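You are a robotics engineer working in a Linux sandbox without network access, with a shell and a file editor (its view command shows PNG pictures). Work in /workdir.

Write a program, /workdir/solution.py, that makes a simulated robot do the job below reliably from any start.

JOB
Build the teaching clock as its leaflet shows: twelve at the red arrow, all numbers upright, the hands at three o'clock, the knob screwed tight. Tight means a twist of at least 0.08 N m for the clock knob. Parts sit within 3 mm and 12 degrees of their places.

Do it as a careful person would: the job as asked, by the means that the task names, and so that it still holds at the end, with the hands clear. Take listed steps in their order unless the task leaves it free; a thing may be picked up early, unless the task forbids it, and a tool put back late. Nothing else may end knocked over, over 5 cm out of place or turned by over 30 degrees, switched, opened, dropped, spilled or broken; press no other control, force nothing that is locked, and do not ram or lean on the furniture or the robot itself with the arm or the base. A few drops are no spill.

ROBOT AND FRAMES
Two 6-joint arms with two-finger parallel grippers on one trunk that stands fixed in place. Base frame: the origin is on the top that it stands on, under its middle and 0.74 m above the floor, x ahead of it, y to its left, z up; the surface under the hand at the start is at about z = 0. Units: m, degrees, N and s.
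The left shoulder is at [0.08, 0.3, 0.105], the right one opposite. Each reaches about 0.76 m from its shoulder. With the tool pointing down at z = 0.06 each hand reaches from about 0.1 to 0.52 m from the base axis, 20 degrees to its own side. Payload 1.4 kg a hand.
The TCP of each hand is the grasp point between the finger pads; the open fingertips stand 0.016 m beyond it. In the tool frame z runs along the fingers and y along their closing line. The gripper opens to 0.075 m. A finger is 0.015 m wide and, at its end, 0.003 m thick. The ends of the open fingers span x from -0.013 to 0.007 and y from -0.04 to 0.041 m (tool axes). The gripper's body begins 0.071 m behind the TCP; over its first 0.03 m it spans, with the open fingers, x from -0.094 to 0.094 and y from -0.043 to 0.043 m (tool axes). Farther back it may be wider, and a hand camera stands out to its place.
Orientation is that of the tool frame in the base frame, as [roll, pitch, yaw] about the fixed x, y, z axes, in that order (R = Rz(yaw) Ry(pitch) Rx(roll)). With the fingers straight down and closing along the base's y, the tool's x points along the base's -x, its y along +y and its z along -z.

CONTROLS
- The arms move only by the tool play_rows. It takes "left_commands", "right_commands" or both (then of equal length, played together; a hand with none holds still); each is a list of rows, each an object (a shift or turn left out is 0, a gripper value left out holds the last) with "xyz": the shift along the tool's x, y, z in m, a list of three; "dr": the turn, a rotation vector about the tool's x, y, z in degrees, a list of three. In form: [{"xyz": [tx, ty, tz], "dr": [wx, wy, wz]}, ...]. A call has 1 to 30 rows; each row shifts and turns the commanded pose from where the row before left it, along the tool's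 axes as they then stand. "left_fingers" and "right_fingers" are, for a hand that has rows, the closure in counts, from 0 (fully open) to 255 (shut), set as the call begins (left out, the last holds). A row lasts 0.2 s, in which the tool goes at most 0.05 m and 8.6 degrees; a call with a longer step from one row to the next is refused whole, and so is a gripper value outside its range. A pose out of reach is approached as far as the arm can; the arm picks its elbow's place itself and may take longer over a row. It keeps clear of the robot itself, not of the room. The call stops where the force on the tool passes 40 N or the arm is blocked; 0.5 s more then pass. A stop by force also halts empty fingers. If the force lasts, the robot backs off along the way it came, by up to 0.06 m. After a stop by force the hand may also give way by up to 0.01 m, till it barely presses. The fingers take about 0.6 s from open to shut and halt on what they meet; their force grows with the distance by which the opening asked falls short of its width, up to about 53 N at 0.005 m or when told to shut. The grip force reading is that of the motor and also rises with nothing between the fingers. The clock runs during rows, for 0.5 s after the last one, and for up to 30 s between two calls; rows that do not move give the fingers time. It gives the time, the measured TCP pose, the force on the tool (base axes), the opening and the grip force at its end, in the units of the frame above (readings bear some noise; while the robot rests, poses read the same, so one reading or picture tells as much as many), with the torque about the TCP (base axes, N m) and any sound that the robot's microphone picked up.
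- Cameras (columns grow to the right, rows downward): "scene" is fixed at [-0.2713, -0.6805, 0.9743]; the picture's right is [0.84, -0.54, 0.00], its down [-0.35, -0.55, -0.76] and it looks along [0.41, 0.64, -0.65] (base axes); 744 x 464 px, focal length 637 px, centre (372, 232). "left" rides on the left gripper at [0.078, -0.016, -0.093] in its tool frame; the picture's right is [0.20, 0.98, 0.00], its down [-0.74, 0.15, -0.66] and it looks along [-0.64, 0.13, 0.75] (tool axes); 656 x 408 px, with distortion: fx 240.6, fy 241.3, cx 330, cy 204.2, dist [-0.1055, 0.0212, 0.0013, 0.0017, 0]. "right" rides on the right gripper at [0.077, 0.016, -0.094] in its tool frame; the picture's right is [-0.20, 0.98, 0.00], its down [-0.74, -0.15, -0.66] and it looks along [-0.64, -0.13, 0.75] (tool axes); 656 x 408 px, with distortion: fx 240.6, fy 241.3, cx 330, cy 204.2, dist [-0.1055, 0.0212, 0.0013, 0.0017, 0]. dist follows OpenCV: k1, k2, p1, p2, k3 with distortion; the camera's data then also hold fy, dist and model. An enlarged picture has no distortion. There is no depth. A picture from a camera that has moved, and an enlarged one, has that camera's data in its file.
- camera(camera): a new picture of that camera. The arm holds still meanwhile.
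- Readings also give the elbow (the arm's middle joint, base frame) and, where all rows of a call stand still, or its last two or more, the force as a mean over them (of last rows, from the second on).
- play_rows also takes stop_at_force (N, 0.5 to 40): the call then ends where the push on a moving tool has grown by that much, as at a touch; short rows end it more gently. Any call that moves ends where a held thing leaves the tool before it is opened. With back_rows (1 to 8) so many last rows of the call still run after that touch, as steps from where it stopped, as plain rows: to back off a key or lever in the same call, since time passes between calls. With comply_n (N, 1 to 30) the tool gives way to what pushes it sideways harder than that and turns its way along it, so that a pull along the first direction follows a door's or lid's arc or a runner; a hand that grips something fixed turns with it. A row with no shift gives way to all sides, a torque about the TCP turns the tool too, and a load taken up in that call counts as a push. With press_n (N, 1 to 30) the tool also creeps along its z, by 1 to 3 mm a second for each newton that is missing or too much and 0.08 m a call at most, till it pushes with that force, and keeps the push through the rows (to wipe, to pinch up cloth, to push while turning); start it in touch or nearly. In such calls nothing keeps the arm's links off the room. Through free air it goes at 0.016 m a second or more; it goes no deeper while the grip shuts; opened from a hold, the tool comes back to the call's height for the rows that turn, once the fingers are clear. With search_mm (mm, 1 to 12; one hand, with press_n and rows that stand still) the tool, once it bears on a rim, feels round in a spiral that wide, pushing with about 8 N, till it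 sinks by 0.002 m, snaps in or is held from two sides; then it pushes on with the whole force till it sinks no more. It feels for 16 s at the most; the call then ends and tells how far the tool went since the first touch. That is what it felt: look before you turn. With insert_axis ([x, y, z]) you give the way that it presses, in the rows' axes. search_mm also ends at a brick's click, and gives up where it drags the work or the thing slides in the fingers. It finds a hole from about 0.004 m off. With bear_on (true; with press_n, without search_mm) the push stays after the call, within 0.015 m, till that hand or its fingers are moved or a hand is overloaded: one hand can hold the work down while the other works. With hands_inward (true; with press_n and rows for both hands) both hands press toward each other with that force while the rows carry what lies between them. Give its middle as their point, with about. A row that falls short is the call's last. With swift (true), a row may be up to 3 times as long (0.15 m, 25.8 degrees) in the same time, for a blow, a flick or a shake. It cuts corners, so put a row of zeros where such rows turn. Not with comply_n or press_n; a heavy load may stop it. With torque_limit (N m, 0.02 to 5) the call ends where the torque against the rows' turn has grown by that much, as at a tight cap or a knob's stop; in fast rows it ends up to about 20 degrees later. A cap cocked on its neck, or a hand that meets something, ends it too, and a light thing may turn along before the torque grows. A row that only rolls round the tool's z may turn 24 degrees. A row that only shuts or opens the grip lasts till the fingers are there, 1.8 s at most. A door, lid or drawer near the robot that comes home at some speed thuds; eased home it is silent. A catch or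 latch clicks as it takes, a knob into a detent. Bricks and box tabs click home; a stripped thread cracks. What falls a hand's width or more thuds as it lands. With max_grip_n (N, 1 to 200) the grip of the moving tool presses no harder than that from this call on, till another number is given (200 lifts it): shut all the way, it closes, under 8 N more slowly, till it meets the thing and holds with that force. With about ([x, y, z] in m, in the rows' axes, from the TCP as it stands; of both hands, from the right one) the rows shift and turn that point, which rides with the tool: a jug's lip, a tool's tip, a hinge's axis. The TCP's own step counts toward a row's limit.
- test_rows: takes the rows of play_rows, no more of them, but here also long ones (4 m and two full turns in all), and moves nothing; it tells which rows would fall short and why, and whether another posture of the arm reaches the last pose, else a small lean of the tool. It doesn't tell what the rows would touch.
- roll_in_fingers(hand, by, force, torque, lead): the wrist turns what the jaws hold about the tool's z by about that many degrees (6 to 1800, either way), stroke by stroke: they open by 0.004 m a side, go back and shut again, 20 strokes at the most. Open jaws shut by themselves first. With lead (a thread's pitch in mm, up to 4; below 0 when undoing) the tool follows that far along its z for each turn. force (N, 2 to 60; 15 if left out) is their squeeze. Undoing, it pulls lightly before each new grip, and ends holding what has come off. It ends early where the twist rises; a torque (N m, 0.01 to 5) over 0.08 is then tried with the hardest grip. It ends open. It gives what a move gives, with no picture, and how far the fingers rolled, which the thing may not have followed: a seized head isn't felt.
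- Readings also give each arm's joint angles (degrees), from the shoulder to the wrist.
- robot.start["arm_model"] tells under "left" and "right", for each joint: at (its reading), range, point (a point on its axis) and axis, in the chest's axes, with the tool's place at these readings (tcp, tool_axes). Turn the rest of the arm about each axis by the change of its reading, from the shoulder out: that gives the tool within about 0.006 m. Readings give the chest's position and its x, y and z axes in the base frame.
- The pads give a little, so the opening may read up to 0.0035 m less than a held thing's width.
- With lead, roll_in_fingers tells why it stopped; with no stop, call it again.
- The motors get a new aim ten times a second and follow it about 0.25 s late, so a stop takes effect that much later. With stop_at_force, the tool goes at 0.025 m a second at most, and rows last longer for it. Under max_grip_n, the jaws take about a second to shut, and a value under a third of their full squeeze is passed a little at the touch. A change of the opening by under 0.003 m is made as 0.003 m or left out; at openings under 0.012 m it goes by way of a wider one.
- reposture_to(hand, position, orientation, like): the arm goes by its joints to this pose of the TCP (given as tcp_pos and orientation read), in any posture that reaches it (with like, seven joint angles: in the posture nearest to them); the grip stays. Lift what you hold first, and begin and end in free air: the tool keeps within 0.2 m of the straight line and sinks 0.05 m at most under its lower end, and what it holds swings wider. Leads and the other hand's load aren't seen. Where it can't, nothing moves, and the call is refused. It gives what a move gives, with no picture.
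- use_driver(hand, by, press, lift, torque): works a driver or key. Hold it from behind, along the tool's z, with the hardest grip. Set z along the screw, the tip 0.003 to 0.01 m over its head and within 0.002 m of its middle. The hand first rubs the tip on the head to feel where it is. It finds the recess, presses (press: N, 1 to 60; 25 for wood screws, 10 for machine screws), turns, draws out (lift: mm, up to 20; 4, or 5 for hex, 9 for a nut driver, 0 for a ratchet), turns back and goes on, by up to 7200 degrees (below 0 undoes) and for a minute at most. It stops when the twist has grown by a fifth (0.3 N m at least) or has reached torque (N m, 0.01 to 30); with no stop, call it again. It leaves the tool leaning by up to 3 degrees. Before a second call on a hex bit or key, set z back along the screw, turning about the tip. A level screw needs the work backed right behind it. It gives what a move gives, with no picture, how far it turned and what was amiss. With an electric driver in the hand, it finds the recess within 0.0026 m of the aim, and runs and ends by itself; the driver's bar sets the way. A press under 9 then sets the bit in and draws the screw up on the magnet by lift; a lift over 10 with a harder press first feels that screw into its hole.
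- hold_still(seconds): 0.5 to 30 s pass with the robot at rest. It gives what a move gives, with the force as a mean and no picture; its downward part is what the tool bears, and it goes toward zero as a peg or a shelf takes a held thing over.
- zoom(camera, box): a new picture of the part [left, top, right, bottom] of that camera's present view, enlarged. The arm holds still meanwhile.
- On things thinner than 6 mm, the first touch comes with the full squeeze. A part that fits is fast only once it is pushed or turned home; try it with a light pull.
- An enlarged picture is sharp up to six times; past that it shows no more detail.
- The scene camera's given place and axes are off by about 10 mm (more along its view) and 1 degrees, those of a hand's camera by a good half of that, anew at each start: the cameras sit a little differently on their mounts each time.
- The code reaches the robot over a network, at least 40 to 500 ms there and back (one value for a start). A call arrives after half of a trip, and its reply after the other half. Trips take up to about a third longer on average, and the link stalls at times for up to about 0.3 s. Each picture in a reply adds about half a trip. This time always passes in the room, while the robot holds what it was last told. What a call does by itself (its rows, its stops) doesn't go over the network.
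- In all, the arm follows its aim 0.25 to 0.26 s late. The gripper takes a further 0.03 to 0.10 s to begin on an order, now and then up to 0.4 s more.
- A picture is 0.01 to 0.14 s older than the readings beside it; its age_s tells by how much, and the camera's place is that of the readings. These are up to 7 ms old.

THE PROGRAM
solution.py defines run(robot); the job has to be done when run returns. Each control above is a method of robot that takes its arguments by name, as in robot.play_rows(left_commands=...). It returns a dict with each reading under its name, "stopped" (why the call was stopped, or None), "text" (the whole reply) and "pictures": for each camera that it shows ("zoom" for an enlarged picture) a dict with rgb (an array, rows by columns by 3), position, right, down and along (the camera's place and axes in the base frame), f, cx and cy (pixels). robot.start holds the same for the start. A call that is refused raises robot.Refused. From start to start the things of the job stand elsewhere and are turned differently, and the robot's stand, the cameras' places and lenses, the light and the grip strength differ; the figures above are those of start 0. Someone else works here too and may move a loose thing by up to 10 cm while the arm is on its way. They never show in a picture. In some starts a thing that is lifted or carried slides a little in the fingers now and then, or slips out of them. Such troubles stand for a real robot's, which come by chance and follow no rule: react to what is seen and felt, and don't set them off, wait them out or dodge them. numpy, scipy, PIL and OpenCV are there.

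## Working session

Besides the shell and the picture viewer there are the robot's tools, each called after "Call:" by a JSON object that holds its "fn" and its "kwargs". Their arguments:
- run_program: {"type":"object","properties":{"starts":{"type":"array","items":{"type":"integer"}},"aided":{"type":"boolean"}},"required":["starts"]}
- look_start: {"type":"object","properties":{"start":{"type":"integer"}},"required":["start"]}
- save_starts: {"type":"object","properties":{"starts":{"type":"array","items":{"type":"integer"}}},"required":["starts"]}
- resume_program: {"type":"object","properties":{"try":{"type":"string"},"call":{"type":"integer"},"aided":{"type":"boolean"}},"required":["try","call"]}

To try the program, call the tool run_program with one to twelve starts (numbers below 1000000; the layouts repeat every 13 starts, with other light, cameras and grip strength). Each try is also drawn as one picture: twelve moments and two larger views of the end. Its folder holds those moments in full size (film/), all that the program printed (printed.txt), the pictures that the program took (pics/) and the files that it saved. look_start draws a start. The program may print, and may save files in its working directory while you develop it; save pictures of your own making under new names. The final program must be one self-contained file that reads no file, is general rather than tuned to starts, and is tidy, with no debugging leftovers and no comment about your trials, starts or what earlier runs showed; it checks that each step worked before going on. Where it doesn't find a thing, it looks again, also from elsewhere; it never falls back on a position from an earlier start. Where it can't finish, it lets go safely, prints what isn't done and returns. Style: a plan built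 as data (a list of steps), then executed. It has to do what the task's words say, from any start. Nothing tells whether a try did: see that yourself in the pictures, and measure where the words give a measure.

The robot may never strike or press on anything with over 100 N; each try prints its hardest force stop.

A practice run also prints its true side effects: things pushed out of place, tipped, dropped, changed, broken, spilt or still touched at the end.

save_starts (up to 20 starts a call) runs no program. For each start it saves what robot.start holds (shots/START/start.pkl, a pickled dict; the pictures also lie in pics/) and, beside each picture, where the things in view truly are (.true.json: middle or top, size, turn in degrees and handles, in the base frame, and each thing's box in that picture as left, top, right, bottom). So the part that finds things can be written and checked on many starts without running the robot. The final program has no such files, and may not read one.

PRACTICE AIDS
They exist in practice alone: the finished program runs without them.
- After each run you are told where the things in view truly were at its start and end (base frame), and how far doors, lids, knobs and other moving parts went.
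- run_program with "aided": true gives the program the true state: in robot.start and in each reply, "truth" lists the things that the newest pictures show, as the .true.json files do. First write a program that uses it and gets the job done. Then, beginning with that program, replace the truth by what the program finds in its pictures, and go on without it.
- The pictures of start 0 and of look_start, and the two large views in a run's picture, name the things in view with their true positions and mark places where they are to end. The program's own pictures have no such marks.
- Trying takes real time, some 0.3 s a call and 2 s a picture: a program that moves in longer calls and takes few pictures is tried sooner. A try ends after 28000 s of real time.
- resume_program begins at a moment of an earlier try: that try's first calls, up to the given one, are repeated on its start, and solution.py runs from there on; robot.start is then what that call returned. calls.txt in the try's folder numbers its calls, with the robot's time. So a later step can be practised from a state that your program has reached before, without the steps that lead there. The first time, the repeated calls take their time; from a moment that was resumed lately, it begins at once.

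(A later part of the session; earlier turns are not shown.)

```bash
cd /workdir && cat src/10_geometry.py src/15_body.py src/20_kit.py src/90_plan.py
```

```text
import copy
from collections import deque
from typing import Callable, NamedTuple

import cv2
import numpy as np
from scipy import ndimage
from scipy.sparse.csgraph import dijkstra
from scipy.spatial.transform import Rotation

# ---------------------------------------------------------------------------
# Frames
# ---------------------------------------------------------------------------

RAD = np.pi / 180


def turn(axis, angle):
    """Rotation matrices about x (0), y (1) or z (2); angle may be an array."""
    c, s = np.cos(angle), np.sin(angle)
    i, j = (axis + 1) % 3, (axis + 2) % 3
    R = np.zeros(np.shape(angle) + (3, 3))
    R[..., axis, axis] = 1
    R[..., i, i] = R[..., j, j] = c
    R[..., i, j], R[..., j, i] = -s, s
    return R


def frame(R=np.eye(3), p=(0, 0, 0)):
    R, p = np.asarray(R), np.asarray(p)
    T = np.zeros(np.broadcast_shapes(R.shape[:-2], p.shape[:-1]) + (4, 4))
    T[..., :3, :3], T[..., :3, 3], T[..., 3, 3] = R, p, 1
    return T


def flat(x, y, yaw=0.0, z=0.0):
    return frame(turn(2, yaw), (x, y, z))


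def inv(T):
    Rt = np.swapaxes(T[..., :3, :3], -1, -2)
    return frame(Rt, -(Rt @ T[..., :3, 3:])[..., 0])


def apply(T, points):
    return np.asarray(points) @ T[:3, :3].T + T[:3, 3]


def rotvec(R):
    return Rotation.from_matrix(R).as_rotvec()


def nudge(step):
    """Frame of a shift (first three) and a rotation vector (last three)."""
    return frame(Rotation.from_rotvec(step[..., 3:]).as_matrix(), step[..., :3])


def step_of(T):
    return np.concatenate([T[..., :3, 3], rotvec(T[..., :3, :3])], -1)


def shifted(T, dx=0.0, dy=0.0, dz=0.0):
    return frame(T[:3, :3], T[:3, 3] + (dx, dy, dz))


def yaw_of(T):
    return np.arctan2(T[1, 0] - T[0, 1], T[0, 0] + T[1, 1])


def tilt_of(T):
    return np.arccos(np.clip(T[2, 2], -1, 1))


def wrap(angle):
    return (angle + np.pi) % (2 * np.pi) - np.pi


def heading(angle):
    return np.stack([np.cos(angle), np.sin(angle)], -1)


def lift(xy, z):
    xy = np.asarray(xy, float)
    return np.concatenate([xy, np.broadcast_to(z, xy.shape[:-1])[..., None]], -1)


def norm(v):
    return np.linalg.norm(v, axis=-1)


def unit(v):
    return v / np.maximum(norm(v), 1e-12)[..., None]


def tool_pose(point, yaw, lean=0.0):
    """Fingers down at point, the camera looking along yaw; lean tips them that way."""
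    R = turn(2, yaw) @ turn(1, np.pi - np.asarray(lean))
    return frame(R, point)


# ---------------------------------------------------------------------------
# Arm kinematics
# ---------------------------------------------------------------------------

SIDES = {"left": 1, "right": -1}
JOINT_RANGE = RAD * np.array([[-148, 173], [-88, 118], [2, 175], [-88, 88], [2, 178], [-118, 118]])
MOUNT = np.array([0.06, 0.3, 0.105])
SHOULDER, UPPER_ARM, FOREARM, ELBOW_CRANK, WRIST = 0.02, 0.264, 0.245, 0.06, 0.074
TCP_OFFSET = np.array([0.044, 0.0, 0.1663])


def mount_of(side):
    return MOUNT * (1, SIDES[side], 1)


def links(side, q):
    """Frames of turret, upper arm, forearm, wrist, wrist pivot and tool at joint angles q."""
    s, q = SIDES[side], np.asarray(q)
    turret = frame(turn(2, -s * q[..., 0]), mount_of(side))
    upper = turret @ frame(turn(1, q[..., 1]), (SHOULDER, 0, 0))
    fore = upper @ frame(turn(1, q[..., 2]), (0, 0, UPPER_ARM))
    wrist = fore @ frame(turn(1, q[..., 3]), (-ELBOW_CRANK, 0, FOREARM))
    pivot = wrist @ frame(turn(0, -s * (q[..., 4] - np.pi / 2)), (0, 0, WRIST))
    tool = pivot @ frame(turn(2, -s * q[..., 5])) @ frame(p=TCP_OFFSET)
    return turret, upper, fore, wrist, pivot, tool


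def forward(side, q):
    return links(side, q)[-1]


def inverse(side, T):
    """Joint angles for tool poses T; NaN where the arm is too short."""
    s, R = SIDES[side], T[..., :3, :3]
    pivot = T[..., :3, 3] - R @ TCP_OFFSET - mount_of(side)
    azimuth = np.arctan2(pivot[..., 1], pivot[..., 0])
    local = turn(2, -azimuth) @ R
    pitch = np.arctan2(local[..., 0, 2], local[..., 2, 2]) % (2 * np.pi)
    swing = -np.arcsin(np.clip(local[..., 1, 2], -1, 1))
    rest = turn(0, -swing) @ turn(1, -pitch) @ local
    roll = np.arctan2(rest[..., 1, 0], rest[..., 0, 0])
    out = np.hypot(pivot[..., 0], pivot[..., 1]) - SHOULDER - WRIST * np.sin(pitch)
    up = pivot[..., 2] - WRIST * np.cos(pitch)
    fore = np.hypot(FOREARM, ELBOW_CRANK)
    cosine = (out ** 2 + up ** 2 - UPPER_ARM ** 2 - fore ** 2) / (2 * UPPER_ARM * fore)
    bend = np.arccos(np.where(abs(cosine) <= 1, cosine, np.nan))
    shoulder = np.arctan2(out, up) - np.arctan2(fore * np.sin(bend), UPPER_ARM + fore * cosine)
    elbow = bend + np.arctan2(ELBOW_CRANK, FOREARM)
    return np.stack([-s * azimuth, shoulder, elbow, pitch - shoulder - elbow,
                     np.pi / 2 - s * swing, -s * roll], -1)


def joint_margin(q):
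    """Distance to the nearest joint stop; negative when out of range or reach."""
    margin = np.minimum(q - JOINT_RANGE[:, 0], JOINT_RANGE[:, 1] - q).min(-1)
    return np.nan_to_num(margin, nan=-1.0)


# ---------------------------------------------------------------------------
# The robot's body as balls: x, y, z and radius
# ---------------------------------------------------------------------------

def balls(start, end, radius, count):
    return lift(np.linspace(start, end, count), radius)


LINK_BALLS = [
    np.array([(0.015, 0, 0, 0.055)]),
    np.vstack([balls((0, 0, 0.06), (0, 0, 0.19), 0.038, 4), (0, 0, 0.25, 0.055)]),
    np.vstack([(-0.04, 0, 0.02, 0.052), balls((-0.06, 0, 0.07), (-0.06, 0, 0.2), 0.036, 4),
               (-0.06, 0, 0.245, 0.045)]),
    np.array([(0, 0, 0, 0.042), (0.0, 0, 0.04, 0.04), (-0.05, 0, 0.074, 0.036)]),
    np.array([(0, 0, 0, 0.042), (0, 0, 0.045, 0.04)]),
]
CAMERA_BALLS = np.vstack([balls((0.025, 0, -0.108), (0.055, 0, -0.108), 0.012, 2),
                          balls((0.081, -0.016, -0.101), (0.081, 0.016, -0.101), 0.016, 2)])
PALM_BALLS = np.vstack([(-0.044, 0, -0.1, 0.03), balls((-0.074, -0.028, -0.08), (-0.074, 0.028, -0.08), 0.018, 3),
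                        balls((-0.011, -0.028, -0.085), (-0.011, 0.028, -0.085), 0.016, 3)])
FINGER_BALLS = np.array([
    (-0.084, 0.018, -0.064, 0.013), (-0.058, 0.008, -0.052, 0.012), (-0.031, 0.003, -0.055, 0.015),
    (-0.005, 0.012, -0.053, 0.016), (-0.039, 0.006, -0.03, 0.009), (-0.024, 0.002, -0.03, 0.01),
    (-0.004, 0.008, -0.03, 0.011), (-0.02, 0.002, -0.011, 0.007), (-0.003, 0.003, -0.013, 0.008),
    (-0.013, 0.002, -0.001, 0.005), (-0.002, 0.002, -0.001, 0.005), (0.0, 0.002, 0.007, 0.004),
    (-0.011, 0.002, 0.007, 0.0035), (-0.006, 0.0012, 0.0135, 0.0035), (0.0, 0.0012, 0.0135, 0.0035),
])
HAND_BULK = len(CAMERA_BALLS) + len(PALM_BALLS) + 2 * 4  # so many balls come before the slender ends of the fingers
MAST_BALLS = np.vstack([(0, 0, 0.01, 0.046), (0, 0, 0.055, 0.04),
                        balls((0, 0, 0.08), (-0.16, 0, 0.54), 0.024, 16),
                        balls((-0.16, 0, 0.54), (-0.16, 0, 0.66), 0.03, 4),
                        balls((-0.12, -0.025, 0.66), (-0.12, 0.025, 0.66), 0.045, 2)])


def foot_balls(side):
    x, y, _ = mount_of(side)
    return np.vstack([(x, y, 0.03, 0.05), balls((x, y - 0.075, -0.02), (x, y + 0.075, -0.02), 0.042, 5)])


def guard_balls(side):
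    """The room that the robot, going by its readings, keeps free round a foot."""
    x, y, _ = mount_of(side)
    return np.vstack([(x, y, 0.03, 0.05), balls((x + 0.003, y - 0.068, 0.04), (x + 0.003, y + 0.068, 0.04), 0.043, 7)])


GUARD_BALLS = np.vstack([guard_balls(side) for side in SIDES] + [MAST_BALLS[:8] + (0, 0, 0, 0.004)])
FEET_BALLS = np.vstack([foot_balls(side) for side in SIDES] + [MAST_BALLS[:1]])


def hand_balls(opening):
    finger = FINGER_BALLS + (0, opening / 2, 0, 0)
    return np.vstack([CAMERA_BALLS, PALM_BALLS, np.hstack([finger, finger * (1, -1, 1, 1)]).reshape(-1, 4)])


def placed(T, local):
    """Balls carried by frames T, which may be many."""
    centres = local[..., :3] @ np.swapaxes(T[..., :3, :3], -1, -2) + T[..., None, :3, 3]
    return lift(centres, local[..., 3])


def gaps(these, those):
    """For each of these balls, the distance to the nearest of those."""
    square = (these[..., :3] ** 2).sum(-1)[..., None] + (those[..., :3] ** 2).sum(-1)[..., None, :] \
        - 2 * these[..., :3] @ np.swapaxes(those[..., :3], -1, -2)
    return (np.sqrt(np.maximum(square, 0)) - those[..., None, :, 3]).min(-1) - these[..., 3]


# ---------------------------------------------------------------------------
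# The kit, as its leaflet shows it. Twelve o'clock is +y in every part's frame.
# ---------------------------------------------------------------------------

BOARD_RADIUS, BOARD_TOP, BOARD_BEVEL = 0.1248, 0.018, 0.0012
DIAL_RADIUS, DIAL_TOP = 0.068, 0.0183
POCKET_RING, POCKET_FLOOR, POCKET_PLAY = 0.095, 0.009, 0.00065
POST_TOP = 0.049
ARROW = np.array([(0.0, 0.0638), (-0.0108, 0.0421), (0.0108, 0.0421)])


def ellipse(a, b, count=48):
    return heading(np.arange(count) * 2 * np.pi / count) * (a, b)


def box(a, b):
    return np.array([(a, b), (-a, b), (-a, -b), (a, -b)])


def edge_normals(outline):
    along = unit(np.roll(outline, -1, 0) - outline)
    return along[:, ::-1] * (1, -1)


def grown(outline, by):
    """The anticlockwise polygon with every side moved outward."""
    after = edge_normals(outline)
    before = np.roll(after, 1, 0)
    return outline + by * (after + before) / (1 + (after * before).sum(1))[:, None]


def samples(outline, spacing, inset=0.0):
    """Points spread along a closed polygon, with the outward normal at each."""
    ends = np.roll(outline, -1, 0)
    length = norm(ends - outline)
    total = np.concatenate([[0], np.cumsum(length)])
    count = max(int(total[-1] / spacing), 4)
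    at = (np.arange(count) + 0.5) * total[-1] / count
    side = np.searchsorted(total, at) - 1
    run = at - total[side]
    keep = (length[side] < 4 * inset) | ((run > inset) & (run < length[side] - inset))
    points = outline[side] + (ends - outline)[side] * (run / length[side])[:, None]
    return points[keep], edge_normals(outline)[side][keep]


OUTLINES = {
    "diamond": ellipse(0.0175, 0.0215, 4),
    "circle": ellipse(0.0165, 0.0165),
    "square": box(0.0145, 0.0145),
    "oblong": box(0.012, 0.018),
    "hexagon": ellipse(0.018, 0.018, 6),
    "oval": ellipse(0.0195, 0.0135),
}
BLOCK_SHAPES = ["diamond", "circle", "square", "oblong", "hexagon", "oval",
                "circle", "diamond", "oblong", "hexagon", "oval", "square"]
BLOCK_COLOURS = ["red", "orange", "yellow", "green", "blue", "purple"] * 2


def pocket_centre(number):
    return POCKET_RING * heading(np.pi / 2 - number * np.pi / 6)


# ---------------------------------------------------------------------------
# The plan
# ---------------------------------------------------------------------------

PATIENCE = 500  # seconds after which a step is not begun anew


class Step(NamedTuple):
    title: str
    action: Callable
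    arguments: tuple = ()
    needs: tuple = ()  # titles of steps that must have worked
    tries: int = 3


def seating(shape, needs):
    return Step(f"put the {shape.name} in its place", Builder.seat, (shape,), needs, tries=8)


def make_plan(builder):
    wake = Step("lift the arms", Builder.wake)
    board = Step("find the board", Builder.find_board, needs=(wake.title,))
    ready = (board.title,)
    cameras = [Step(f"set the {hand.name} camera by the board", Builder.calibrate, (hand,), ready) for hand in builder.hands]
    parts = Step("look for the parts", Builder.search, (SHAPES, 6), ready)
    blocks = [seating(shape, ready) for shape in BLOCKS]
    check = Step("check the blocks", Builder.check, needs=ready)
    gather = [Step(f"bring the {shape.name} within reach", Builder.bring_near, (shape,), ready)
              for shape in (MINUTE_HAND, KNOB)]
    hour = seating(HOUR_HAND, ready)
    minute = seating(MINUTE_HAND, (hour.title,))
    knob = seating(KNOB, (minute.title,))
    tight = Step("screw the knob tight", Builder.tighten, needs=(knob.title,))
    time = Step("set the hands to three o'clock", Builder.set_pointers, needs=(tight.title,))
    clear = Step("take the hands clear", Builder.withdraw)
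    return [wake, board, *cameras, parts, *blocks, check, *blocks, *gather, hour, minute, knob, tight, time, clear]


def attempt(builder, step):
    """Tries a step as often as it allows; gives what went wrong last, or None."""
    builder.shunned.clear()
    deadline = builder.clock + PATIENCE
    for _ in range(step.tries):
        try:
            builder.recover()
            step.action(builder, *step.arguments)
            return None
        except (Trouble, builder.robot.Refused, np.linalg.LinAlgError) as error:
            trouble = str(error)
        if builder.clock > deadline:
            break
    return trouble


def run(robot):
    builder = Builder(robot)
    troubles = {}
    for step in make_plan(builder):
        blocked = [title for title in step.needs if troubles[title]]
        troubles[step.title] = f"could not {blocked[0]}" if blocked else attempt(builder, step)
    for title, trouble in troubles.items():
        if trouble:
            print(f"Not done: {title} ({trouble})")
```

```bash
cd /workdir && cat src/60_hand.py src/65_planner.py
```

```text
# ---------------------------------------------------------------------------
# One arm with its gripper and camera
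# ---------------------------------------------------------------------------

ROW_SHIFT, ROW_TURN, MAX_ROWS = 0.04, 7.5 * RAD, 30
JOINT_MARGIN = 3 * RAD
MIN_BEND = 22 * RAD
TOUCH = 18  # the force at which a careful move ends
TRAIL_GAIN = 0.2  # the share of the arm's trailing that the next move makes up for


class Trouble(Exception):
    """A step did not go as planned."""


def usable(q):
    return (joint_margin(q) > JOINT_MARGIN) & (q[..., 2] > MIN_BEND)


def between(a, b, count):
    return a + (b - a) * np.linspace(0, 1, count + 1)[:, None]


def joint_path(corners, pitch=RAD):
    legs = [between(a, b, int(abs(b - a).max() / pitch) + 1)[1:] for a, b in zip(corners, corners[1:])]
    return np.vstack([corners[0]] + legs)


def straight(start, end, count=24):
    """Poses along the straight line between two poses."""
    share = np.linspace(0, 1, count + 1)[:, None]
    turned = Rotation.from_rotvec(share * rotvec(end[:3, :3] @ start[:3, :3].T)).as_matrix()
    return frame(turned @ start[:3, :3], between(start[:3, 3], end[:3, 3], count))


def rows_between(poses):
    return [{"xyz": step[:3].tolist(), "dr": (step[3:] / RAD).tolist()}
            for step in step_of(inv(poses[:-1]) @ poses[1:])]


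def rows_through(poses, pace):
    """Rows that lead along the poses, each at most pace times the longest allowed."""
    steps = step_of(inv(poses[:-1]) @ poses[1:])
    effort = np.maximum(norm(steps[:, :3]) / ROW_SHIFT, norm(steps[:, 3:]) / ROW_TURN) / pace
    spent = np.concatenate([[0], np.cumsum(effort + 1e-9)])
    marks = np.interp(np.linspace(0, spent[-1], int(spent[-1]) + 2), spent, np.arange(len(poses)))
    index = np.minimum(marks.astype(int), len(steps) - 1)
    return rows_between(poses[index] @ nudge(steps[index] * (marks - index)[:, None]))


class Camera:
    """Takes enlarged pictures of given places and keeps their colours true."""

    def __init__(self, robot, name, calibration):
        self.robot, self.name, self.calibration = robot, name, calibration
        self.lens = robot.start["pictures"][name]
        self.balance = np.ones(3)
        self.calibrated = False

    def raw_pixels(self, local):
        x = local[..., :2] / np.maximum(local[..., 2:], 0.01)
        k1, k2 = self.lens.get("dist", (0, 0))[:2]
        r2 = np.minimum((x ** 2).sum(-1, keepdims=True), 4)
        return self.lens["f"] * x * (1 + k1 * r2 + k2 * r2 ** 2) + (self.lens["cx"], self.lens["cy"])

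    def in_sight(self, local, border=0.0):
        size = np.array(self.lens["rgb"].shape[1::-1])
        return (abs(self.raw_pixels(local) / size - 0.5) < 0.5 - border).all(-1) & (local[..., 2] > 0.03)

    def snap(self, points=None):
        size = np.array(self.lens["rgb"].shape[1::-1])
        middle, share = size / 2, 1.0
        if points is not None:
            uv = np.clip(self.raw_pixels(apply(inv(self.eye), points)), 0, size)
            middle, share = (uv.min(0) + uv.max(0)) / 2, np.clip((np.ptp(uv, axis=0) / size).max(), 1 / 6, 1)
        half = share * size / 2
        middle = np.clip(middle, half, size - half)
        reply = self.robot.zoom(camera=self.name, box=[int(round(v)) for v in (*(middle - half), *(middle + half))])
        view = View(reply["pictures"]["zoom"], self.balance)
        view.camera = self
        self.place(view)
        return view


class SceneCamera(Camera):
    def __init__(self, robot, calibration):
        super().__init__(robot, "scene", calibration)
        self.given = View(self.lens).given
        self.grip = np.eye(4)

    @property
    def doubt(self):
        """By what angle its rays may be off."""
        return 0.005 if self.calibrated else 0.018

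    @property
    def eye(self):
        return self.given @ nudge(self.calibration.errors("scene"))

    def anchor_pose(self, view, state=None):
        return self.given @ nudge(self.calibration.errors("scene", state))

    def place(self, view):
        view.pose = self.eye


class Hand(Camera):
    def __init__(self, robot, side, calibration):
        super().__init__(robot, side, calibration)
        self.read(robot.start)
        self.aim = self.reading
        self.mount = inv(self.reading) @ View(self.lens).given
        self.lens_offsets = {}  # equations for them, one set for each reading that was followed by a picture
        self.grip = inv(self.mount)
        self.fingers_known = False
        self.parked = False
        self.load = None

    def read(self, reply):
        self.reply = reply
        angles = Rotation.from_euler("xyz", reply[f"{self.name}_orientation"], degrees=True)
        self.reading = frame(angles.as_matrix(), reply[f"{self.name}_tcp_pos"])
        self.q = inverse(self.name, self.reading)
        if np.isnan(self.q).any():
            self.q = np.delete(reply[f"{self.name}_joint angles"], 2) * RAD
        self.opening = reply[f"{self.name}_grip_width"]
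        self.force = np.array(reply[f"{self.name}_ft_force"])

    def real(self, q):
        return true_tool(self.name, q, self.calibration.errors(self.name))

    def solve(self, T):
        return readings_for(self.name, T, self.calibration.errors(self.name))

    def turret_toward(self, point):
        x, y, _ = point - mount_of(self.name)
        return -SIDES[self.name] * np.arctan2(y, x)

    @property
    def pose(self):
        return self.real(self.q)

    @property
    def doubt(self):
        return 0.015 if self.calibrated else 0.08

    @property
    def eye(self):
        return self.pose @ inv(self.grip)

    def anchor_pose(self, view, state=None):
        return true_tool(self.name, view.q, self.calibration.errors(self.name, state))

    def reading_for(self, given):
        """The reading that goes with a picture's given pose, which is offset from it on the tool and in the base."""
        equations = np.hstack([self.reading[:3, :3], np.eye(3), (given - self.reading)[:3, 3:]])
        self.lens_offsets.setdefault(self.reply["clock"], equations)
        rows = np.vstack([0.2 * np.eye(7)[3:6], *self.lens_offsets.values()])
        weights = np.ones((len(rows), 1))
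        for _ in range(6):
            offsets = np.linalg.lstsq(weights * rows[:, :6], weights * rows[:, 6:], rcond=None)[0]
            weights = 1 / np.maximum(abs(rows[:, :6] @ offsets - rows[:, 6:]) / 3e-4, 1)
        return shifted(given, *-offsets[3:, 0]) @ inv(frame(self.mount[:3, :3], offsets[:3, 0]))

    def place(self, view):
        if not hasattr(view, "q"):
            q = inverse(self.name, self.reading_for(view.given))
            view.q = self.q = self.q if np.isnan(q).any() else q
            view.opening = self.opening
        view.pose = self.real(view.q) @ inv(self.grip)

    def snap(self, points=None):
        """Takes the picture again as long as the arm has not come to rest."""
        for _ in range(4):
            before = self.pose
            view = super().snap(points)
            if norm((self.pose - before)[:3, 3]) < 0.002:
                break
        return view

    def body(self, q, opening=None):
        """Balls of the arm's links, and of the gripper, at readings q."""
        errors = self.calibration.errors(self.name)
        frames = [foot_error(self.name, errors) @ T for T in links(self.name, bent(q, errors))]
        arm = np.concatenate([placed(T, local) for T, local in zip(frames, LINK_BALLS)], -2)
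        tool = frames[-1] @ nudge(errors[15:])
        return arm, placed(tool, hand_balls(self.opening if opening is None else opening)), tool

    def play(self, rows, opening=None, **options):
        """Plays the rows and tells why they were cut short, if they were."""
        self.parked = False
        if opening is not None:
            options[f"{self.name}_fingers"] = int(round(255 * (1 - np.clip(opening / FULL_OPENING, 0, 1))))
        for first in range(0, len(rows), MAX_ROWS):
            part = rows[first:first + MAX_ROWS]
            self.read(self.robot.play_rows(**{f"{self.name}_commands": part}, **options))
            if self.reply["stopped"] or "out of reach" in self.reply["text"]:
                self.aim = self.reading
                return self.reply["stopped"] or "out of reach"
            for row in part:
                self.aim = self.aim @ nudge(np.concatenate([row["xyz"], np.multiply(row["dr"], RAD)]))
        self.aim = self.aim @ nudge(TRAIL_GAIN * step_of(inv(self.aim) @ self.reading))
        return None

    def wait(self, count, **options):
        return self.play([{"xyz": [0, 0, 0], "dr": [0, 0, 0]}] * count, **options)

    def tap(self, shift):
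        """Eases off what the tool bears on, aims aside by the shift, and lowers the tool by it."""
        level = shifted(self.aim, *shift[:2], self.reading[2, 3] - self.aim[2, 3])
        eased, lowered = shifted(level, dz=0.005), shifted(level, dz=shift[2])
        if not self.play(rows_through(straight(self.aim, eased), 0.15)):
            if not self.play(rows_through(straight(eased, lowered), 0.06), stop_at_force=TOUCH):
                self.aim = lowered

    def poses_along(self, corners):
        poses = forward(self.name, joint_path(corners))
        poses[0] = self.aim
        return poses

    def accepts(self, corners):
        """Whether the robot itself finds nothing against the joint lines through the corners."""
        poses = self.poses_along(corners)
        rows = rows_between(poses[np.linspace(0, len(poses) - 1, MAX_ROWS + 1).astype(int)])
        return "fall short" not in self.robot.test_rows(**{f"{self.name}_commands": rows})["text"]

    def follow(self, corners, pace=1.0, **options):
        """Goes by joint lines through the corners."""
        return self.play(rows_through(self.poses_along(corners), pace), **options)

    def glide(self, poses, pace, **options):
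        """Moves in straight lines through these true poses."""
        marks = [self.aim]
        for T in poses:
            q = self.solve(T)
            marks.append(forward(self.name, q) if joint_margin(q) > 0 else self.reading @ inv(self.pose) @ T)
        rows = [row for a, b in zip(marks, marks[1:]) for row in rows_through(straight(a, b), pace)]
        return self.play(rows, **options)

    def rise(self, height, **options):
        return self.glide([shifted(self.pose, dz=height)], 0.4, **options)

    def reach(self, T, tolerance, pace=0.4, **options):
        """Moves straight to T until the readings show the tool there."""
        for _ in range(3):
            stopped = self.glide([T], pace, **options)
            if stopped:
                raise Trouble(f"the {self.name} arm was stopped: {stopped}")
            miss = step_of(inv(self.pose) @ T)
            if norm(miss[:3]) < tolerance and norm(miss[3:]) < 15 * tolerance:
                return
        if norm(miss[:3]) > tolerance + 0.004:
            raise Trouble(f"the {self.name} hand does not get to its goal")


# ---------------------------------------------------------------------------
# Paths that touch nothing
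# ---------------------------------------------------------------------------

SAFE = np.array([0.03, 0.02, 0.02, 0.08])  # to the room, to the robot itself, to low things, to the table
WIDENING = np.array([0.05, 0.05, 0.25, 0.4])  # how these gaps grow along the way out of a tight place
JOINT_COST = np.array([1.5, 1.3, 1.0, 0.6, 0.6, 0.5])


def load_balls(shape):
    """Balls that fill a part, in its own frame."""
    radius = min(shape.height / 2, 0.006)
    rim = shape.rim[::5] - (radius - shape.rounding) * shape.normals[::5]
    return lift(np.vstack([lift(rim, z) for z in {radius, shape.height - radius}]), radius + 0.001)


class Space:
    """The free space of one arm, as things stand."""

    def __init__(self, hand, other, room, solids, opening, load):
        self.hand, self.room, self.solids, self.opening, self.load = hand, room, solids, opening, load
        self.other = np.vstack(other.body(other.q, FULL_OPENING)[:2]) + (0, 0, 0, 0.025)
        self.fixed = np.vstack([MAST_BALLS[:12], FEET_BALLS, self.other[0] - (0, 0, 0, 0.025)]) + (0, 0, 0, 0.004)

    def gaps(self, q, ignore_other=False):
        """Least distances to the room, to the robot itself, to low things and to the table."""
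        valid, q = np.isfinite(q).all(-1), np.nan_to_num(q)
        arm, grip, tool = self.hand.body(q, self.opening)
        every = np.concatenate([arm[..., 2:, :], grip, placed(tool, self.load)], -2)
        as_read = placed(forward(self.hand.name, q) @ inv(tool), grip)
        robot = self.fixed if ignore_other else np.vstack([self.fixed, self.other])
        to_robot = np.min([gaps(every, robot).min(-1), gaps(as_read, GUARD_BALLS).min(-1),
                           gaps(grip, arm[..., :9, :]).min(-1)], 0)
        height, bulk = every[..., 2] - every[..., 3], arm.shape[-2] - 2 + HAND_BULK
        to_things = np.full(height.shape, 0.05)
        to_things[height < 0.11] = solid_gaps(every[height < 0.11], self.solids)
        to_things[..., :bulk] = np.minimum(to_things[..., :bulk], height[..., :bulk]) - 0.004
        to_room = np.minimum(self.room.gaps(every[..., :8, :], leaning=True).min(-1), self.room.gaps(every[..., 8:, :]).min(-1))
        found = np.stack([to_room, to_robot, to_things.min(-1), height.min(-1)], -1)
        return np.where(valid[..., None], found, -1.0)

    def is_free(self, q, share=1.0):
        return usable(q) & (self.gaps(q) > share * SAFE).all(-1)

    def waypoints(self, q):
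        """Postures above this one and drawn in toward the arm's foot."""
        hand = self.hand
        T = hand.real(q)
        inward = unit(lift((mount_of(hand.name) - T[:3, 3])[:2], 0))
        moves = [(0, 0.03), (0, 0.06), (0.03, 0.04), (0.08, 0.06), (0.15, 0.08), (0.08, 0.0), (-0.06, 0.05)]
        near = hand.solve(np.array([shifted(T, *(back * inward + (0, 0, up))) for back, up in moves]))
        raised = q + RAD * np.array([(0, -10, 0, 0, 0, 0), (0, -15, 0, 15, 0, 0), (0, -30, 15, 5, 0, 0)])
        drawn = np.array([(q[0], shoulder * RAD, elbow * RAD, 80 * RAD, np.pi / 2, q[5])
                          for shoulder, elbow in ((-15, 105), (5, 75))])
        return np.vstack([near, raised, drawn])

    def path(self, start, goal, random):
        """Corners of a free joint path, or None. Near its ends it may be as tight as they are."""
        ends = np.array([start, goal])
        end_gaps = self.gaps(ends) - 0.002
        end_points = forward(self.hand.name, ends)[:, :3, 3]

        def clear(q, share):
            away = norm(forward(self.hand.name, q)[:, None, :3, 3] - end_points)
            allowed = end_gaps + np.maximum(away - 0.01, 0)[..., None] * WIDENING
            return (self.gaps(q) >= np.minimum(allowed.min(1), share * SAFE)).all(-1)

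        extra = np.vstack([self.waypoints(start), self.waypoints(goal)])
        for share, count in ((1.0, 0), (1.0, 60), (0.5, 200)):
            nodes = np.vstack([extra, travel_postures(random, count, ends)])
            nodes = nodes[usable(nodes)]
            nodes = np.vstack([ends, nodes[clear(nodes, share)]])
            cost = (abs(nodes[:, None] - nodes) * JOINT_COST).max(-1) + 0.15
            checked = set()
            for _ in range(150):
                before = dijkstra(cost, indices=1, return_predecessors=True)[1]
                if before[0] < 0:
                    break
                route = [0]
                while route[-1] != 1:
                    route.append(before[route[-1]])
                for a, b in zip(route, route[1:]):
                    if (a, b) not in checked and not clear(joint_path(nodes[[a, b]], 2 * RAD), share).all():
                        cost[a, b] = cost[b, a] = np.inf
                        break
                    checked.add((a, b))
                else:
                    return nodes[route]
        return None


def travel_postures(random, count, ends):
    """Random postures with the hand high and pointing more or less down."""
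    low, high = ends.min(0), ends.max(0)
    q = random.uniform((low[0] - 0.5, -0.6, 0.8, 0.6, 1.2, low[5] - 0.5),
                       (high[0] + 0.5, 0.9, 2.3, 1.5, 1.95, high[5] + 0.5), (count, 6))
    return q[abs(q[:, 1:4].sum(1) - 2.8) < 0.7]
```

```bash
cd /workdir && cat src/80_job.py src/82_survey.py
```

```text
# ---------------------------------------------------------------------------
# The work place: what is known of it, and moving about in it
# ---------------------------------------------------------------------------

def cube(centre, half):
    return centre + prism(box(half, half), -half / 2, half / 2)


class Workshop:
    def __init__(self, robot):
        self.robot = robot
        self.random = np.random.default_rng(0)
        self.calibration = Calibration()
        self.hands = [Hand(robot, side, self.calibration) for side in SIDES]
        self.scene = SceneCamera(robot, self.calibration)
        arms = [part for hand in self.hands for part in hand.body(hand.q)[:2]]
        self.room = Room(np.vstack([*arms, MAST_BALLS, lift(self.scene.eye[:3, 3], 0.05)]))
        self.board_known = False
        self.loose = {}  # the poses of the parts that lie about
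        self.last_seen = {}  # where parts got lost
        self.strangers = []  # colours and places of small things that were not recognised
        self.seated = []
        self.shunned = []  # postures in which something went wrong

    @property
    def board(self):
        return self.calibration.board

    @property
    def clock(self):
        return max(hand.reply["clock"] for hand in self.hands)

    def other(self, hand):
        return self.hands[hand is self.hands[0]]

    def places(self):
        return {**self.loose, **{shape: self.board @ shape.seat for shape in self.seated}}

    def loads(self):
        return [hand.load[0] for hand in self.hands if hand.load]

    def level_at(self, point):
        return BOARD_TOP if norm(point[:2] - self.board[:2, 3]) < BOARD_RADIUS else 0.0

    def lose(self, shape, point):
        self.last_seen[shape] = np.array(point[:2])
        self.loose.pop(shape, None)
        if shape in self.seated:
            self.seated.remove(shape)

    def solids(self, without=()):
        found = board_solids(self.board) if self.board_known else []
        found += [standing_solid(apply(T, piece)) for shape, T in self.places().items() if shape not in without
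                  for piece in shape.pieces]
        missing = {shape.colour for shape in SHAPES if shape not in [*self.places(), *self.loads()]}
        return found + [standing_solid(point + prism(ellipse(0.018, 0.018, 8), -0.012, 0.013))
                        for colour, point in self.strangers
                        if colour != "grey" and (colour in missing or not self.level_at(point))]

    def space(self, hand, opening=None, without=(), load=None):
        spheres = placed(load[1], load_balls(load[0])) if load else np.zeros((0, 4))
        return Space(hand, self.other(hand), self.room, self.solids(without), opening, spheres)

    def travel(self, hand, q, opening=None, onward=None):
        """Takes the arm to the posture q; the way on from there to the posture onward has to be open too."""
        space = self.space(hand, max(hand.opening, opening or 0), load=hand.load)
        corners = space.path(hand.q, q, self.random)
        ends = np.array([q] if onward is None else [q, onward])
        if corners is not None and space.gaps(ends)[:, 1].min() < 0.03 and not hand.accepts([*corners, *ends[1:]]):
            corners = None
        stopped = "no free way" if corners is None else hand.follow(corners, opening=opening)
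        for _ in range(2):
            if not stopped and norm(hand.pose[:3, 3] - hand.real(q)[:3, 3]) > 0.01:
                stopped = "something holds it back" if _ else hand.follow([hand.q, q])
        if stopped:
            self.shunned.append((hand.name, ends[-1]))
            raise Trouble(f"the {hand.name} arm does not get there: {stopped}")

    def park(self, hand, avoid=None):
        """Folds the arm up, turned away from the other one if there is room, and clear of the balls avoid."""
        def clearance(q):
            return 1.0 if avoid is None else gaps(np.concatenate(hand.body(q)[:2], -2)[..., 2:, :], avoid).min(-1)

        if hand.parked and clearance(hand.q) > 0.06:
            return
        q = RAD * np.array([(turret, *folded, 90, 0) for turret in (-60, -45, -30, -15, 0, 15)
                            for folded in ((-12, 105, 75), (-22, 90, 80), (-22, 70, 80), (10, 60, 80))])
        gap = np.minimum(self.space(hand, load=hand.load).gaps(q)[:, :2].min(1), np.minimum(clearance(q) - 0.025, 0.045))
        best = q[np.argmax(gap - 0.0006 * np.arange(len(q)) - 0.01 * shun_cost(hand, q, self.shunned))]
        if abs(hand.q - best).max() > 5 * RAD:
            self.travel(hand, best)
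        hand.parked = True

    def go(self, hand, q, opening=None, onward=None):
        """Travels, with the other arm out of the way."""
        ends = [q] if onward is None else [q, onward]
        self.park(self.other(hand), np.vstack([part for end in ends for part in hand.body(end)[:2]]))
        self.travel(hand, q, opening, onward)

    def cover(self, view):
        """Marks everything in the view that the robot covers as hidden."""
        view.hide_balls(MAST_BALLS)
        for hand in self.hands:
            arm, grip, tool = hand.body(hand.q)
            view.hide_balls(np.vstack([arm, foot_balls(hand.name)]))
            if hand is view.camera:
                for piece in finger_pieces(hand.opening):
                    view.hide(apply(tool, piece))
                view.hide_balls(grip[len(CAMERA_BALLS):HAND_BULK - 4])
            else:
                view.hide_balls(grip)
        view.hidden = cv2.dilate(view.hidden, np.ones((5, 5), np.uint8))
        return view

    def snap(self, camera, points=None):
        return self.cover(camera.snap(points))

    def look(self, camera):
        """A whole picture, which also adds to the map of the room."""
        view = self.snap(camera)
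        self.room.take(view)
        return view

    def without(self, view, shapes):
        """The view with these parts, where they are thought to be, marked as hidden too."""
        masked = copy.copy(view)
        masked.hidden, masked.slope_maps = view.hidden.copy(), {}
        places = self.places()
        places.update({hand.load[0]: hand.pose @ hand.load[1] for hand in self.hands if hand.load})
        for shape in shapes:
            for piece in shape.pieces if shape in places else []:
                masked.hide(apply(places[shape], piece + 0.001 * unit(piece - piece.mean(0))))
        return masked

    def random_postures(self, hand, turret, count):
        """Postures in which the hand is off the table and points downward, with the poses of its camera."""
        low, high = (turret - 0.9, -0.6, 0.6, 0.0, 0.8, -1.9), (turret + 0.9, 1.3, 2.5, 1.47, 2.35, 1.9)
        q = self.random.uniform(low, high, (count, 6))
        tool = hand.real(q)
        keep = usable(q) & (tool[:, 2, 2] < -0.5) & (tool[:, 2, 3] > 0.1)
        return q[keep], tool[keep] @ inv(hand.grip)

    def best_free(self, hand, q, cost):
        """Those of the cheaper postures that are free, the best first, with their costs."""
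        cost = cost + shun_cost(hand, q, self.shunned)
        order = np.argsort(cost)[:600]
        order = order[self.space(hand, FULL_OPENING, load=hand.load).is_free(q[order], 1.2)] if len(order) else order
        return q[order], cost[order]

    def viewpoints(self, hand, points, distance):
        """Free postures from which the hand's camera sees the points from about that far."""
        middle = points.mean(0)
        q, eye = self.random_postures(hand, hand.turret_toward(middle), 16000)
        local = np.einsum("nij,pj->npi", inv(eye), lift(points, 1.0))[..., :3]
        ray = middle - eye[:, :3, 3]
        centre = local.mean(1)
        cost = 3 * abs(np.log(norm(ray) / distance)) + 6 * (1 + unit(ray)[:, 2]) \
            + 4 * np.maximum(centre[:, 1] / norm(centre) + 0.2, 0) + 3 * (1 - hand.in_sight(local, 0.03).mean(1))
        shown = hand.in_sight(centre, 0.1)
        return self.best_free(hand, q[shown], cost[shown])

    def watch(self, points, distance):
        """Brings the better placed hand to where it sees the points, and gives that hand."""
        options = [(cost[0] + hand.parked, hand, q[0]) for hand in self.hands
                   for q, cost in [self.viewpoints(hand, points, distance)] if len(q) and hand.calibrated]
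        if not options:
            raise Trouble("no hand can look there")
        _, hand, q = min(options, key=lambda option: option[0])
        self.go(hand, q, None if hand.load else FULL_OPENING)
        return hand

    def scout(self, wanted):
        """Brings a hand to where it overlooks most of the wanted ground, and gives that hand."""
        cells = self.random.choice(wanted.size, 150, p=wanted.ravel() / wanted.sum())
        points = lift(MAP.reshape(-1, 2)[cells], 0.0)
        options = []
        for hand in self.hands:
            q, eye = self.random_postures(hand, hand.turret_toward(points[0]), 4000)
            ray = points - eye[:, None, :3, 3]
            local = ray @ eye[:, :3, :3]
            shown = hand.in_sight(local, 0.08) & (local[..., 1] < -0.12 * local[..., 2]) & (norm(ray) < 0.6)
            q, cost = self.best_free(hand, q, -(shown * np.clip(-unit(ray)[..., 2] - 0.35, 0, 0.4)).mean(1))
            options += [(cost[0] * (0.8 if hand.parked else 1), hand, q[0])] if len(q) else []
        if not options:
            raise Trouble("no hand can look round")
        _, hand, q = min(options, key=lambda option: option[0])
        self.go(hand, q, None if hand.load else FULL_OPENING)
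        return hand

    def lookouts(self, wanted, count):
        """Pictures of the wanted ground: by a hand that is out already, from afar, then by scouting."""
        cameras = [hand for hand in self.hands if not hand.parked] + [self.scene]
        for number in range(count):
            if number < len(cameras):
                camera = cameras[number]
                for hand in self.hands if camera is self.scene else []:
                    self.park(hand)
            else:
                camera = self.scout(wanted * np.where(self.room.table, 1, np.where(self.room.seen, 0.02, 0.4)))
            view = self.look(camera)
            yield view
            local = apply(inv(view.pose), lift(MAP, 0.0))
            shown = view.visible(view.pixels(local)) & (local[..., 2] > 0.03) & (norm(local) < view.f / 300)
            wanted = wanted * np.where(shown, 0.25 if camera is self.scene else 0.08, 1)


# ---------------------------------------------------------------------------
# Finding out where things are
# ---------------------------------------------------------------------------

def around(point, spread):
    """Weights on the map that fall off with the distance from the point."""
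    return np.exp(-(norm(MAP - point[:2]) / spread) ** 4) + 1e-6


def is_home(shape, offset):
    """Whether a part at that offset from its seat is in its pocket, or on the post."""
    if offset is None:
        return False
    miss = step_of(offset)
    if shape in BLOCKS:
        return norm(miss[:2]) < 0.0025 and miss[2] < 0.0025 and norm(miss[3:]) < 8 * RAD
    return norm(miss[:2]) < 0.004 and miss[2] < (0.007 if shape is KNOB else 0.003)


class Surveyor(Workshop):
    def wake(self):
        """Takes a first look from where the cameras are, then lifts the arms and folds them up."""
        if not self.room.views:
            views = {camera: [self.snap(camera)] for camera in [self.scene, *self.hands]}
            for hand in self.hands:
                stopped = hand.follow([hand.q, hand.q - (0, 30 * RAD, 0, 0, 0, 0)], 0.8)
                if stopped:
                    raise Trouble(f"the {hand.name} arm was stopped: {stopped}")
            table = self.room.table.copy()
            for camera, taken in views.items():
                taken.append(self.snap(camera))
                camera.balance = white_balance(taken, table)
                for view in taken:
                    view.rgb *= camera.balance
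                    self.room.take(view)
                if camera is self.scene:
                    table = ndimage.binary_erosion(self.room.table, iterations=2)
        for hand in self.hands:
            self.park(hand)

    def fit_board(self, view, guess, reach):
        reaches = [r for r in (0.025, 0.015, 0.01, 0.006, 0.004, 0.002, 0.001, 0.0007) if r <= reach]
        empty = [number for number, shape in enumerate(BLOCKS, 1) if shape not in self.seated]
        T = inv(view.pose) @ guess
        prior = near_pose(T, 0.01 + reach, 2 * RAD + 2 * reach)
        fit = fit_pose(self.without(view, SHAPES), board_model(empty), T, reaches, prior)
        return fit if fit and fit.support > 0.55 and fit.count > 40 else None

    def see_board(self, view, guesses=()):
        """Locates the board in the view and learns from it; gives its fit, or None."""
        fit = self.fit_board(view, self.board, 0.004) if self.board_known else None
        if not fit:
            guesses = [*guesses, *spot_board(view)] + [self.board] * self.board_known
            fits = [self.fit_board(view, guess, 0.025) for guess in guesses]
            fits = [self.fit_board(view, view.pose @ rough.pose @ flat(0, 0, hours * np.pi / 6), 0.002)
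                    for rough in fits if rough for hours in range(12)]
            fit = max(filter(None, fits), key=lambda found: found.support, default=None)
        if fit:
            camera = view.camera
            if not self.board_known:
                self.calibration.restart_board(view.pose @ fit.pose)
            if not self.calibration.take(lambda state: camera.anchor_pose(view, state), fit, camera.grip):
                return None
            self.board_known = True
            camera.place(view)
            self.room.focus = self.board[:2, 3]
            self.room.clear(self.board[:3, 3], BOARD_RADIUS + 0.01)
        return fit

    def find_board(self):
        wanted = around(self.board[:3, 3], 0.2) if self.board_known else around(np.array([0.35, 0.1]), 0.45)
        for view in self.lookouts(wanted, 8):
            for guess in spot_board(view):
                if view.camera in self.hands and not self.learn_fingers(view.camera):
                    continue
                if self.see_board(self.snap(view.camera, cube(guess[:3, 3], 0.14)), [guess]):
                    return
        raise Trouble("the board is not found")

    def learn_fingers(self, hand):
        """Finds out, once, where the fingers are in front of the hand's camera."""
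        if not hand.fingers_known:
            view = hand.snap(apply(hand.pose, prism(box(0.03, 0.065), -0.03, 0.03)))
            fit = find_fingers(view, inv(hand.mount), hand.opening)
            if fit and fit.support > 0.68:
                hand.grip, hand.fingers_known = fit.pose, True
        return hand.fingers_known

    def calibrate(self, hand):
        """Looks at the board from several sides, to learn where the hand truly is."""
        visited, good = [], 0
        for distance in (0.3, 0.25, 0.2, 0.17, 0.2, 0.25, 0.3, 0.2):
            q, cost = self.viewpoints(hand, apply(self.board, lift(ellipse(0.09, 0.09, 8), BOARD_TOP)), distance)
            for earlier in visited:
                cost = cost + 2.5 * np.exp(-(norm((q - earlier) * (1, 1, 1, 1.5, 1.5, 0.6)) / 0.7) ** 2)
            if len(q):
                self.go(hand, q[cost.argmin()], FULL_OPENING)
                visited.append(hand.q)
                good += bool(self.learn_fingers(hand) and self.see_board(self.snap(hand, cube(self.board[:3, 3], 0.13))))
                if good >= 2 and not hand.calibrated:
                    hand.calibrated = True
                    self.scene.calibrated = self.calibration.knows_scene()
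                    self.room.redraw()
                if good in (1, 2, 3):
                    self.look(hand)
            if good == 5:
                break
        if not hand.calibrated:
            self.find_board()
            raise Trouble(f"the {hand.name} camera does not see the board")
        self.room.redraw()

    def note(self, shape, T):
        """Notes a part's pose, and forgets what else was thought to be there."""
        point = apply(T, shape.middle)
        for other, pose in list(self.loose.items()):
            if other is not shape and norm(apply(pose, other.middle) - point) < 0.017:
                self.lose(other, point)
        self.strangers = [(colour, place) for colour, place in self.strangers if norm(place - point) > 0.025]
        self.loose[shape] = T
        self.room.clear(point, shape.radius + 0.025)

    def unexplained(self, view, bare, colours):
        """Patches of paint on the table or the board that belong to no part whose place is known."""
        masked = self.without(view, self.seated + self.loads())
        masked.hide(apply(self.board, lift(grown(ARROW, 0.002), DIAL_TOP)))
        for blob in find_blobs(masked, colours):
            known = [view.project(apply(T, shape.middle)) for shape, T in self.loose.items() if shape.colour == blob.colour]
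            if any(norm(uv - blob.uv.mean(0)) < 0.018 * blob.scale for uv in known):
                continue
            ring = blob.uv.mean(0) + heading(np.arange(24) * 15 * RAD) * (0.5 * blob.length + 0.012) * blob.scale
            ring = ring[view.visible(ring)]
            if self.level_at(blob.middle) or (len(ring) > 5 and view.read(ring, bare).mean() > 0.3):
                yield blob

    def identify(self, view, colours, enlarge=True):
        """Recognises the parts in the view that are not accounted for."""
        bare = np.float32(bare_table(view))
        self.strangers = [(colour, place) for colour, place in self.strangers
                          if view.read(view.project(place + 0.006 * np.eye(3)), bare).min() < 1
                          or not view.visible(view.project(place)) or view.scale(place) < 0]
        for blob in list(self.unexplained(view, bare, colours)):
            free = [shape for shape in SHAPES if shape.colour == blob.colour and shape not in self.seated + self.loads()]
            if not free or norm(blob.middle - self.board[:3, 3]) > 0.65:
                continue
            close, patch = view, blob
            if enlarge and blob.shown > 0.6:
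                close = self.snap(view.camera, cube(blob.middle, 0.02 + 0.6 * blob.length))
                patches = find_blobs(self.without(close, self.seated), [blob.colour])
                patch = min(patches, key=lambda other: norm(other.middle - blob.middle), default=None)
            if not patch:
                continue
            lost = [shape for shape in self.last_seen if shape not in self.loose]
            fallen = lost if norm(blob.middle[:2] - self.board[:2, 3]) < BOARD_RADIUS + 0.04 else []
            best = patch.shown > 0.6 and recognise(close, patch, free, self.level_at(blob.middle), fallen)
            plain_sight = patch.shown > 0.95 or not enlarge
            if best and (best[0] > SURE or best[1] in lost or (best[1] not in self.loose and plain_sight)):
                self.note(best[1], close.pose @ best[2].pose)
            elif all(norm(place - blob.middle) > 0.025 for _, place in self.strangers):
                self.strangers.append((blob.colour, blob.middle))

    def search(self, shapes, count):
        """Looks round, and more closely at strangers, until these parts are found or the lookouts are spent."""
        def missing():
            return [shape for shape in shapes if shape not in self.loose and shape not in self.seated]

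        wanted = 0.1 * around(self.board[:3, 3], 0.48)
        for shape in missing():
            wanted = wanted + (around(self.last_seen[shape], 0.13) if shape in self.last_seen else 0)
        lookouts, visited = self.lookouts(wanted, count), []
        for number in range(2 * count):
            if not missing():
                return
            leads = [place for colour, place in self.strangers if any(shape.colour == colour for shape in missing())
                     and all(norm(place - earlier) > 0.03 for earlier in visited)]
            if leads and (number >= 3 or len(shapes) == 1):
                visited.append(max(leads, key=lambda place: wanted[cell_of(place)]))
                view = self.look(self.watch(cube(visited[-1], 0.03), 0.22))
            else:
                view = next(lookouts, None)
            if view:
                self.identify(view, sorted({shape.colour for shape in SHAPES if shape not in self.loose}))

    def see_part(self, view, shape):
        """Locates a loose part in the view, near where it was; tells whether that worked."""
        point = apply(self.loose[shape], shape.middle)
        others = self.without(view, self.loads() + [s for s in SHAPES if s is not shape and s.colour == shape.colour])
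        fit = track(others, shape, self.loose[shape], 0.008)
        fit = fit and best_turn(others, shape, fit)
        if fit and fit.support > (0.6 if shape is KNOB else 0.8):
            self.note(shape, view.pose @ fit.pose)
        else:
            self.lose(shape, point)
            self.identify(view, [shape.colour], enlarge=False)
        return shape in self.loose

    def see_load(self, view, hand, sunk=0.0, fresh=False):
        """Locates the part between the fingers, whose lowest sunk metres may be hidden."""
        shape, held = hand.load
        others = self.without(view, [s for s in self.seated if s.colour == shape.colour and s in BLOCKS])
        fit = track_held(others if shape in POINTERS else view, shape, hand.grip, held, sunk, fresh)
        if fit:
            hand.load = shape, inv(hand.grip) @ fit.pose
        return fit

    def see_seated(self, view, shape, board):
        """The pose of a part in the frame of its seat, or None if it is not seen near there."""
        seat = board.pose @ shape.seat
        above = SHAPES[SHAPES.index(shape) + 1:] if shape in POINTERS else []
        others = self.without(view, [s for s in self.seated if s is not shape and (s.colour == shape.colour or s in above)])
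        fit = track_in_pocket(others, shape, seat) if shape in BLOCKS else track_on_post(others, shape, seat)
        return inv(seat) @ fit.pose if fit else None

    def sight_board(self, hand, points):
        """A picture of the points by that hand, with the board's fit in it."""
        view = self.snap(hand, points)
        board = self.see_board(view)
        if not board:
            self.find_board()
            raise Trouble("the board was not seen where it had been")
        return view, board

    def sight_seated(self, shapes, hand=None):
        """How these parts sit, by that hand from where it is and, while there is doubt, from elsewhere."""
        found, votes = dict.fromkeys(shapes), dict.fromkeys(shapes, 0)
        for distance in (None, 0.17, 0.22, 0.14, 0.19):
            left = [shape for shape in shapes if votes[shape] in (0, -1)]
            if left and (distance or hand):
                points = np.vstack([cube((self.board @ shape.seat)[:3, 3], shape.radius + 0.035) for shape in left])
                view, board = self.sight_board(self.watch(points, distance) if distance else hand, points)
                for shape in left:
                    offset = self.see_seated(view, shape, board)
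                    if offset is not None:
                        found[shape] = offset
                        votes[shape] += 1 if is_home(shape, offset) else -1
        return found
```

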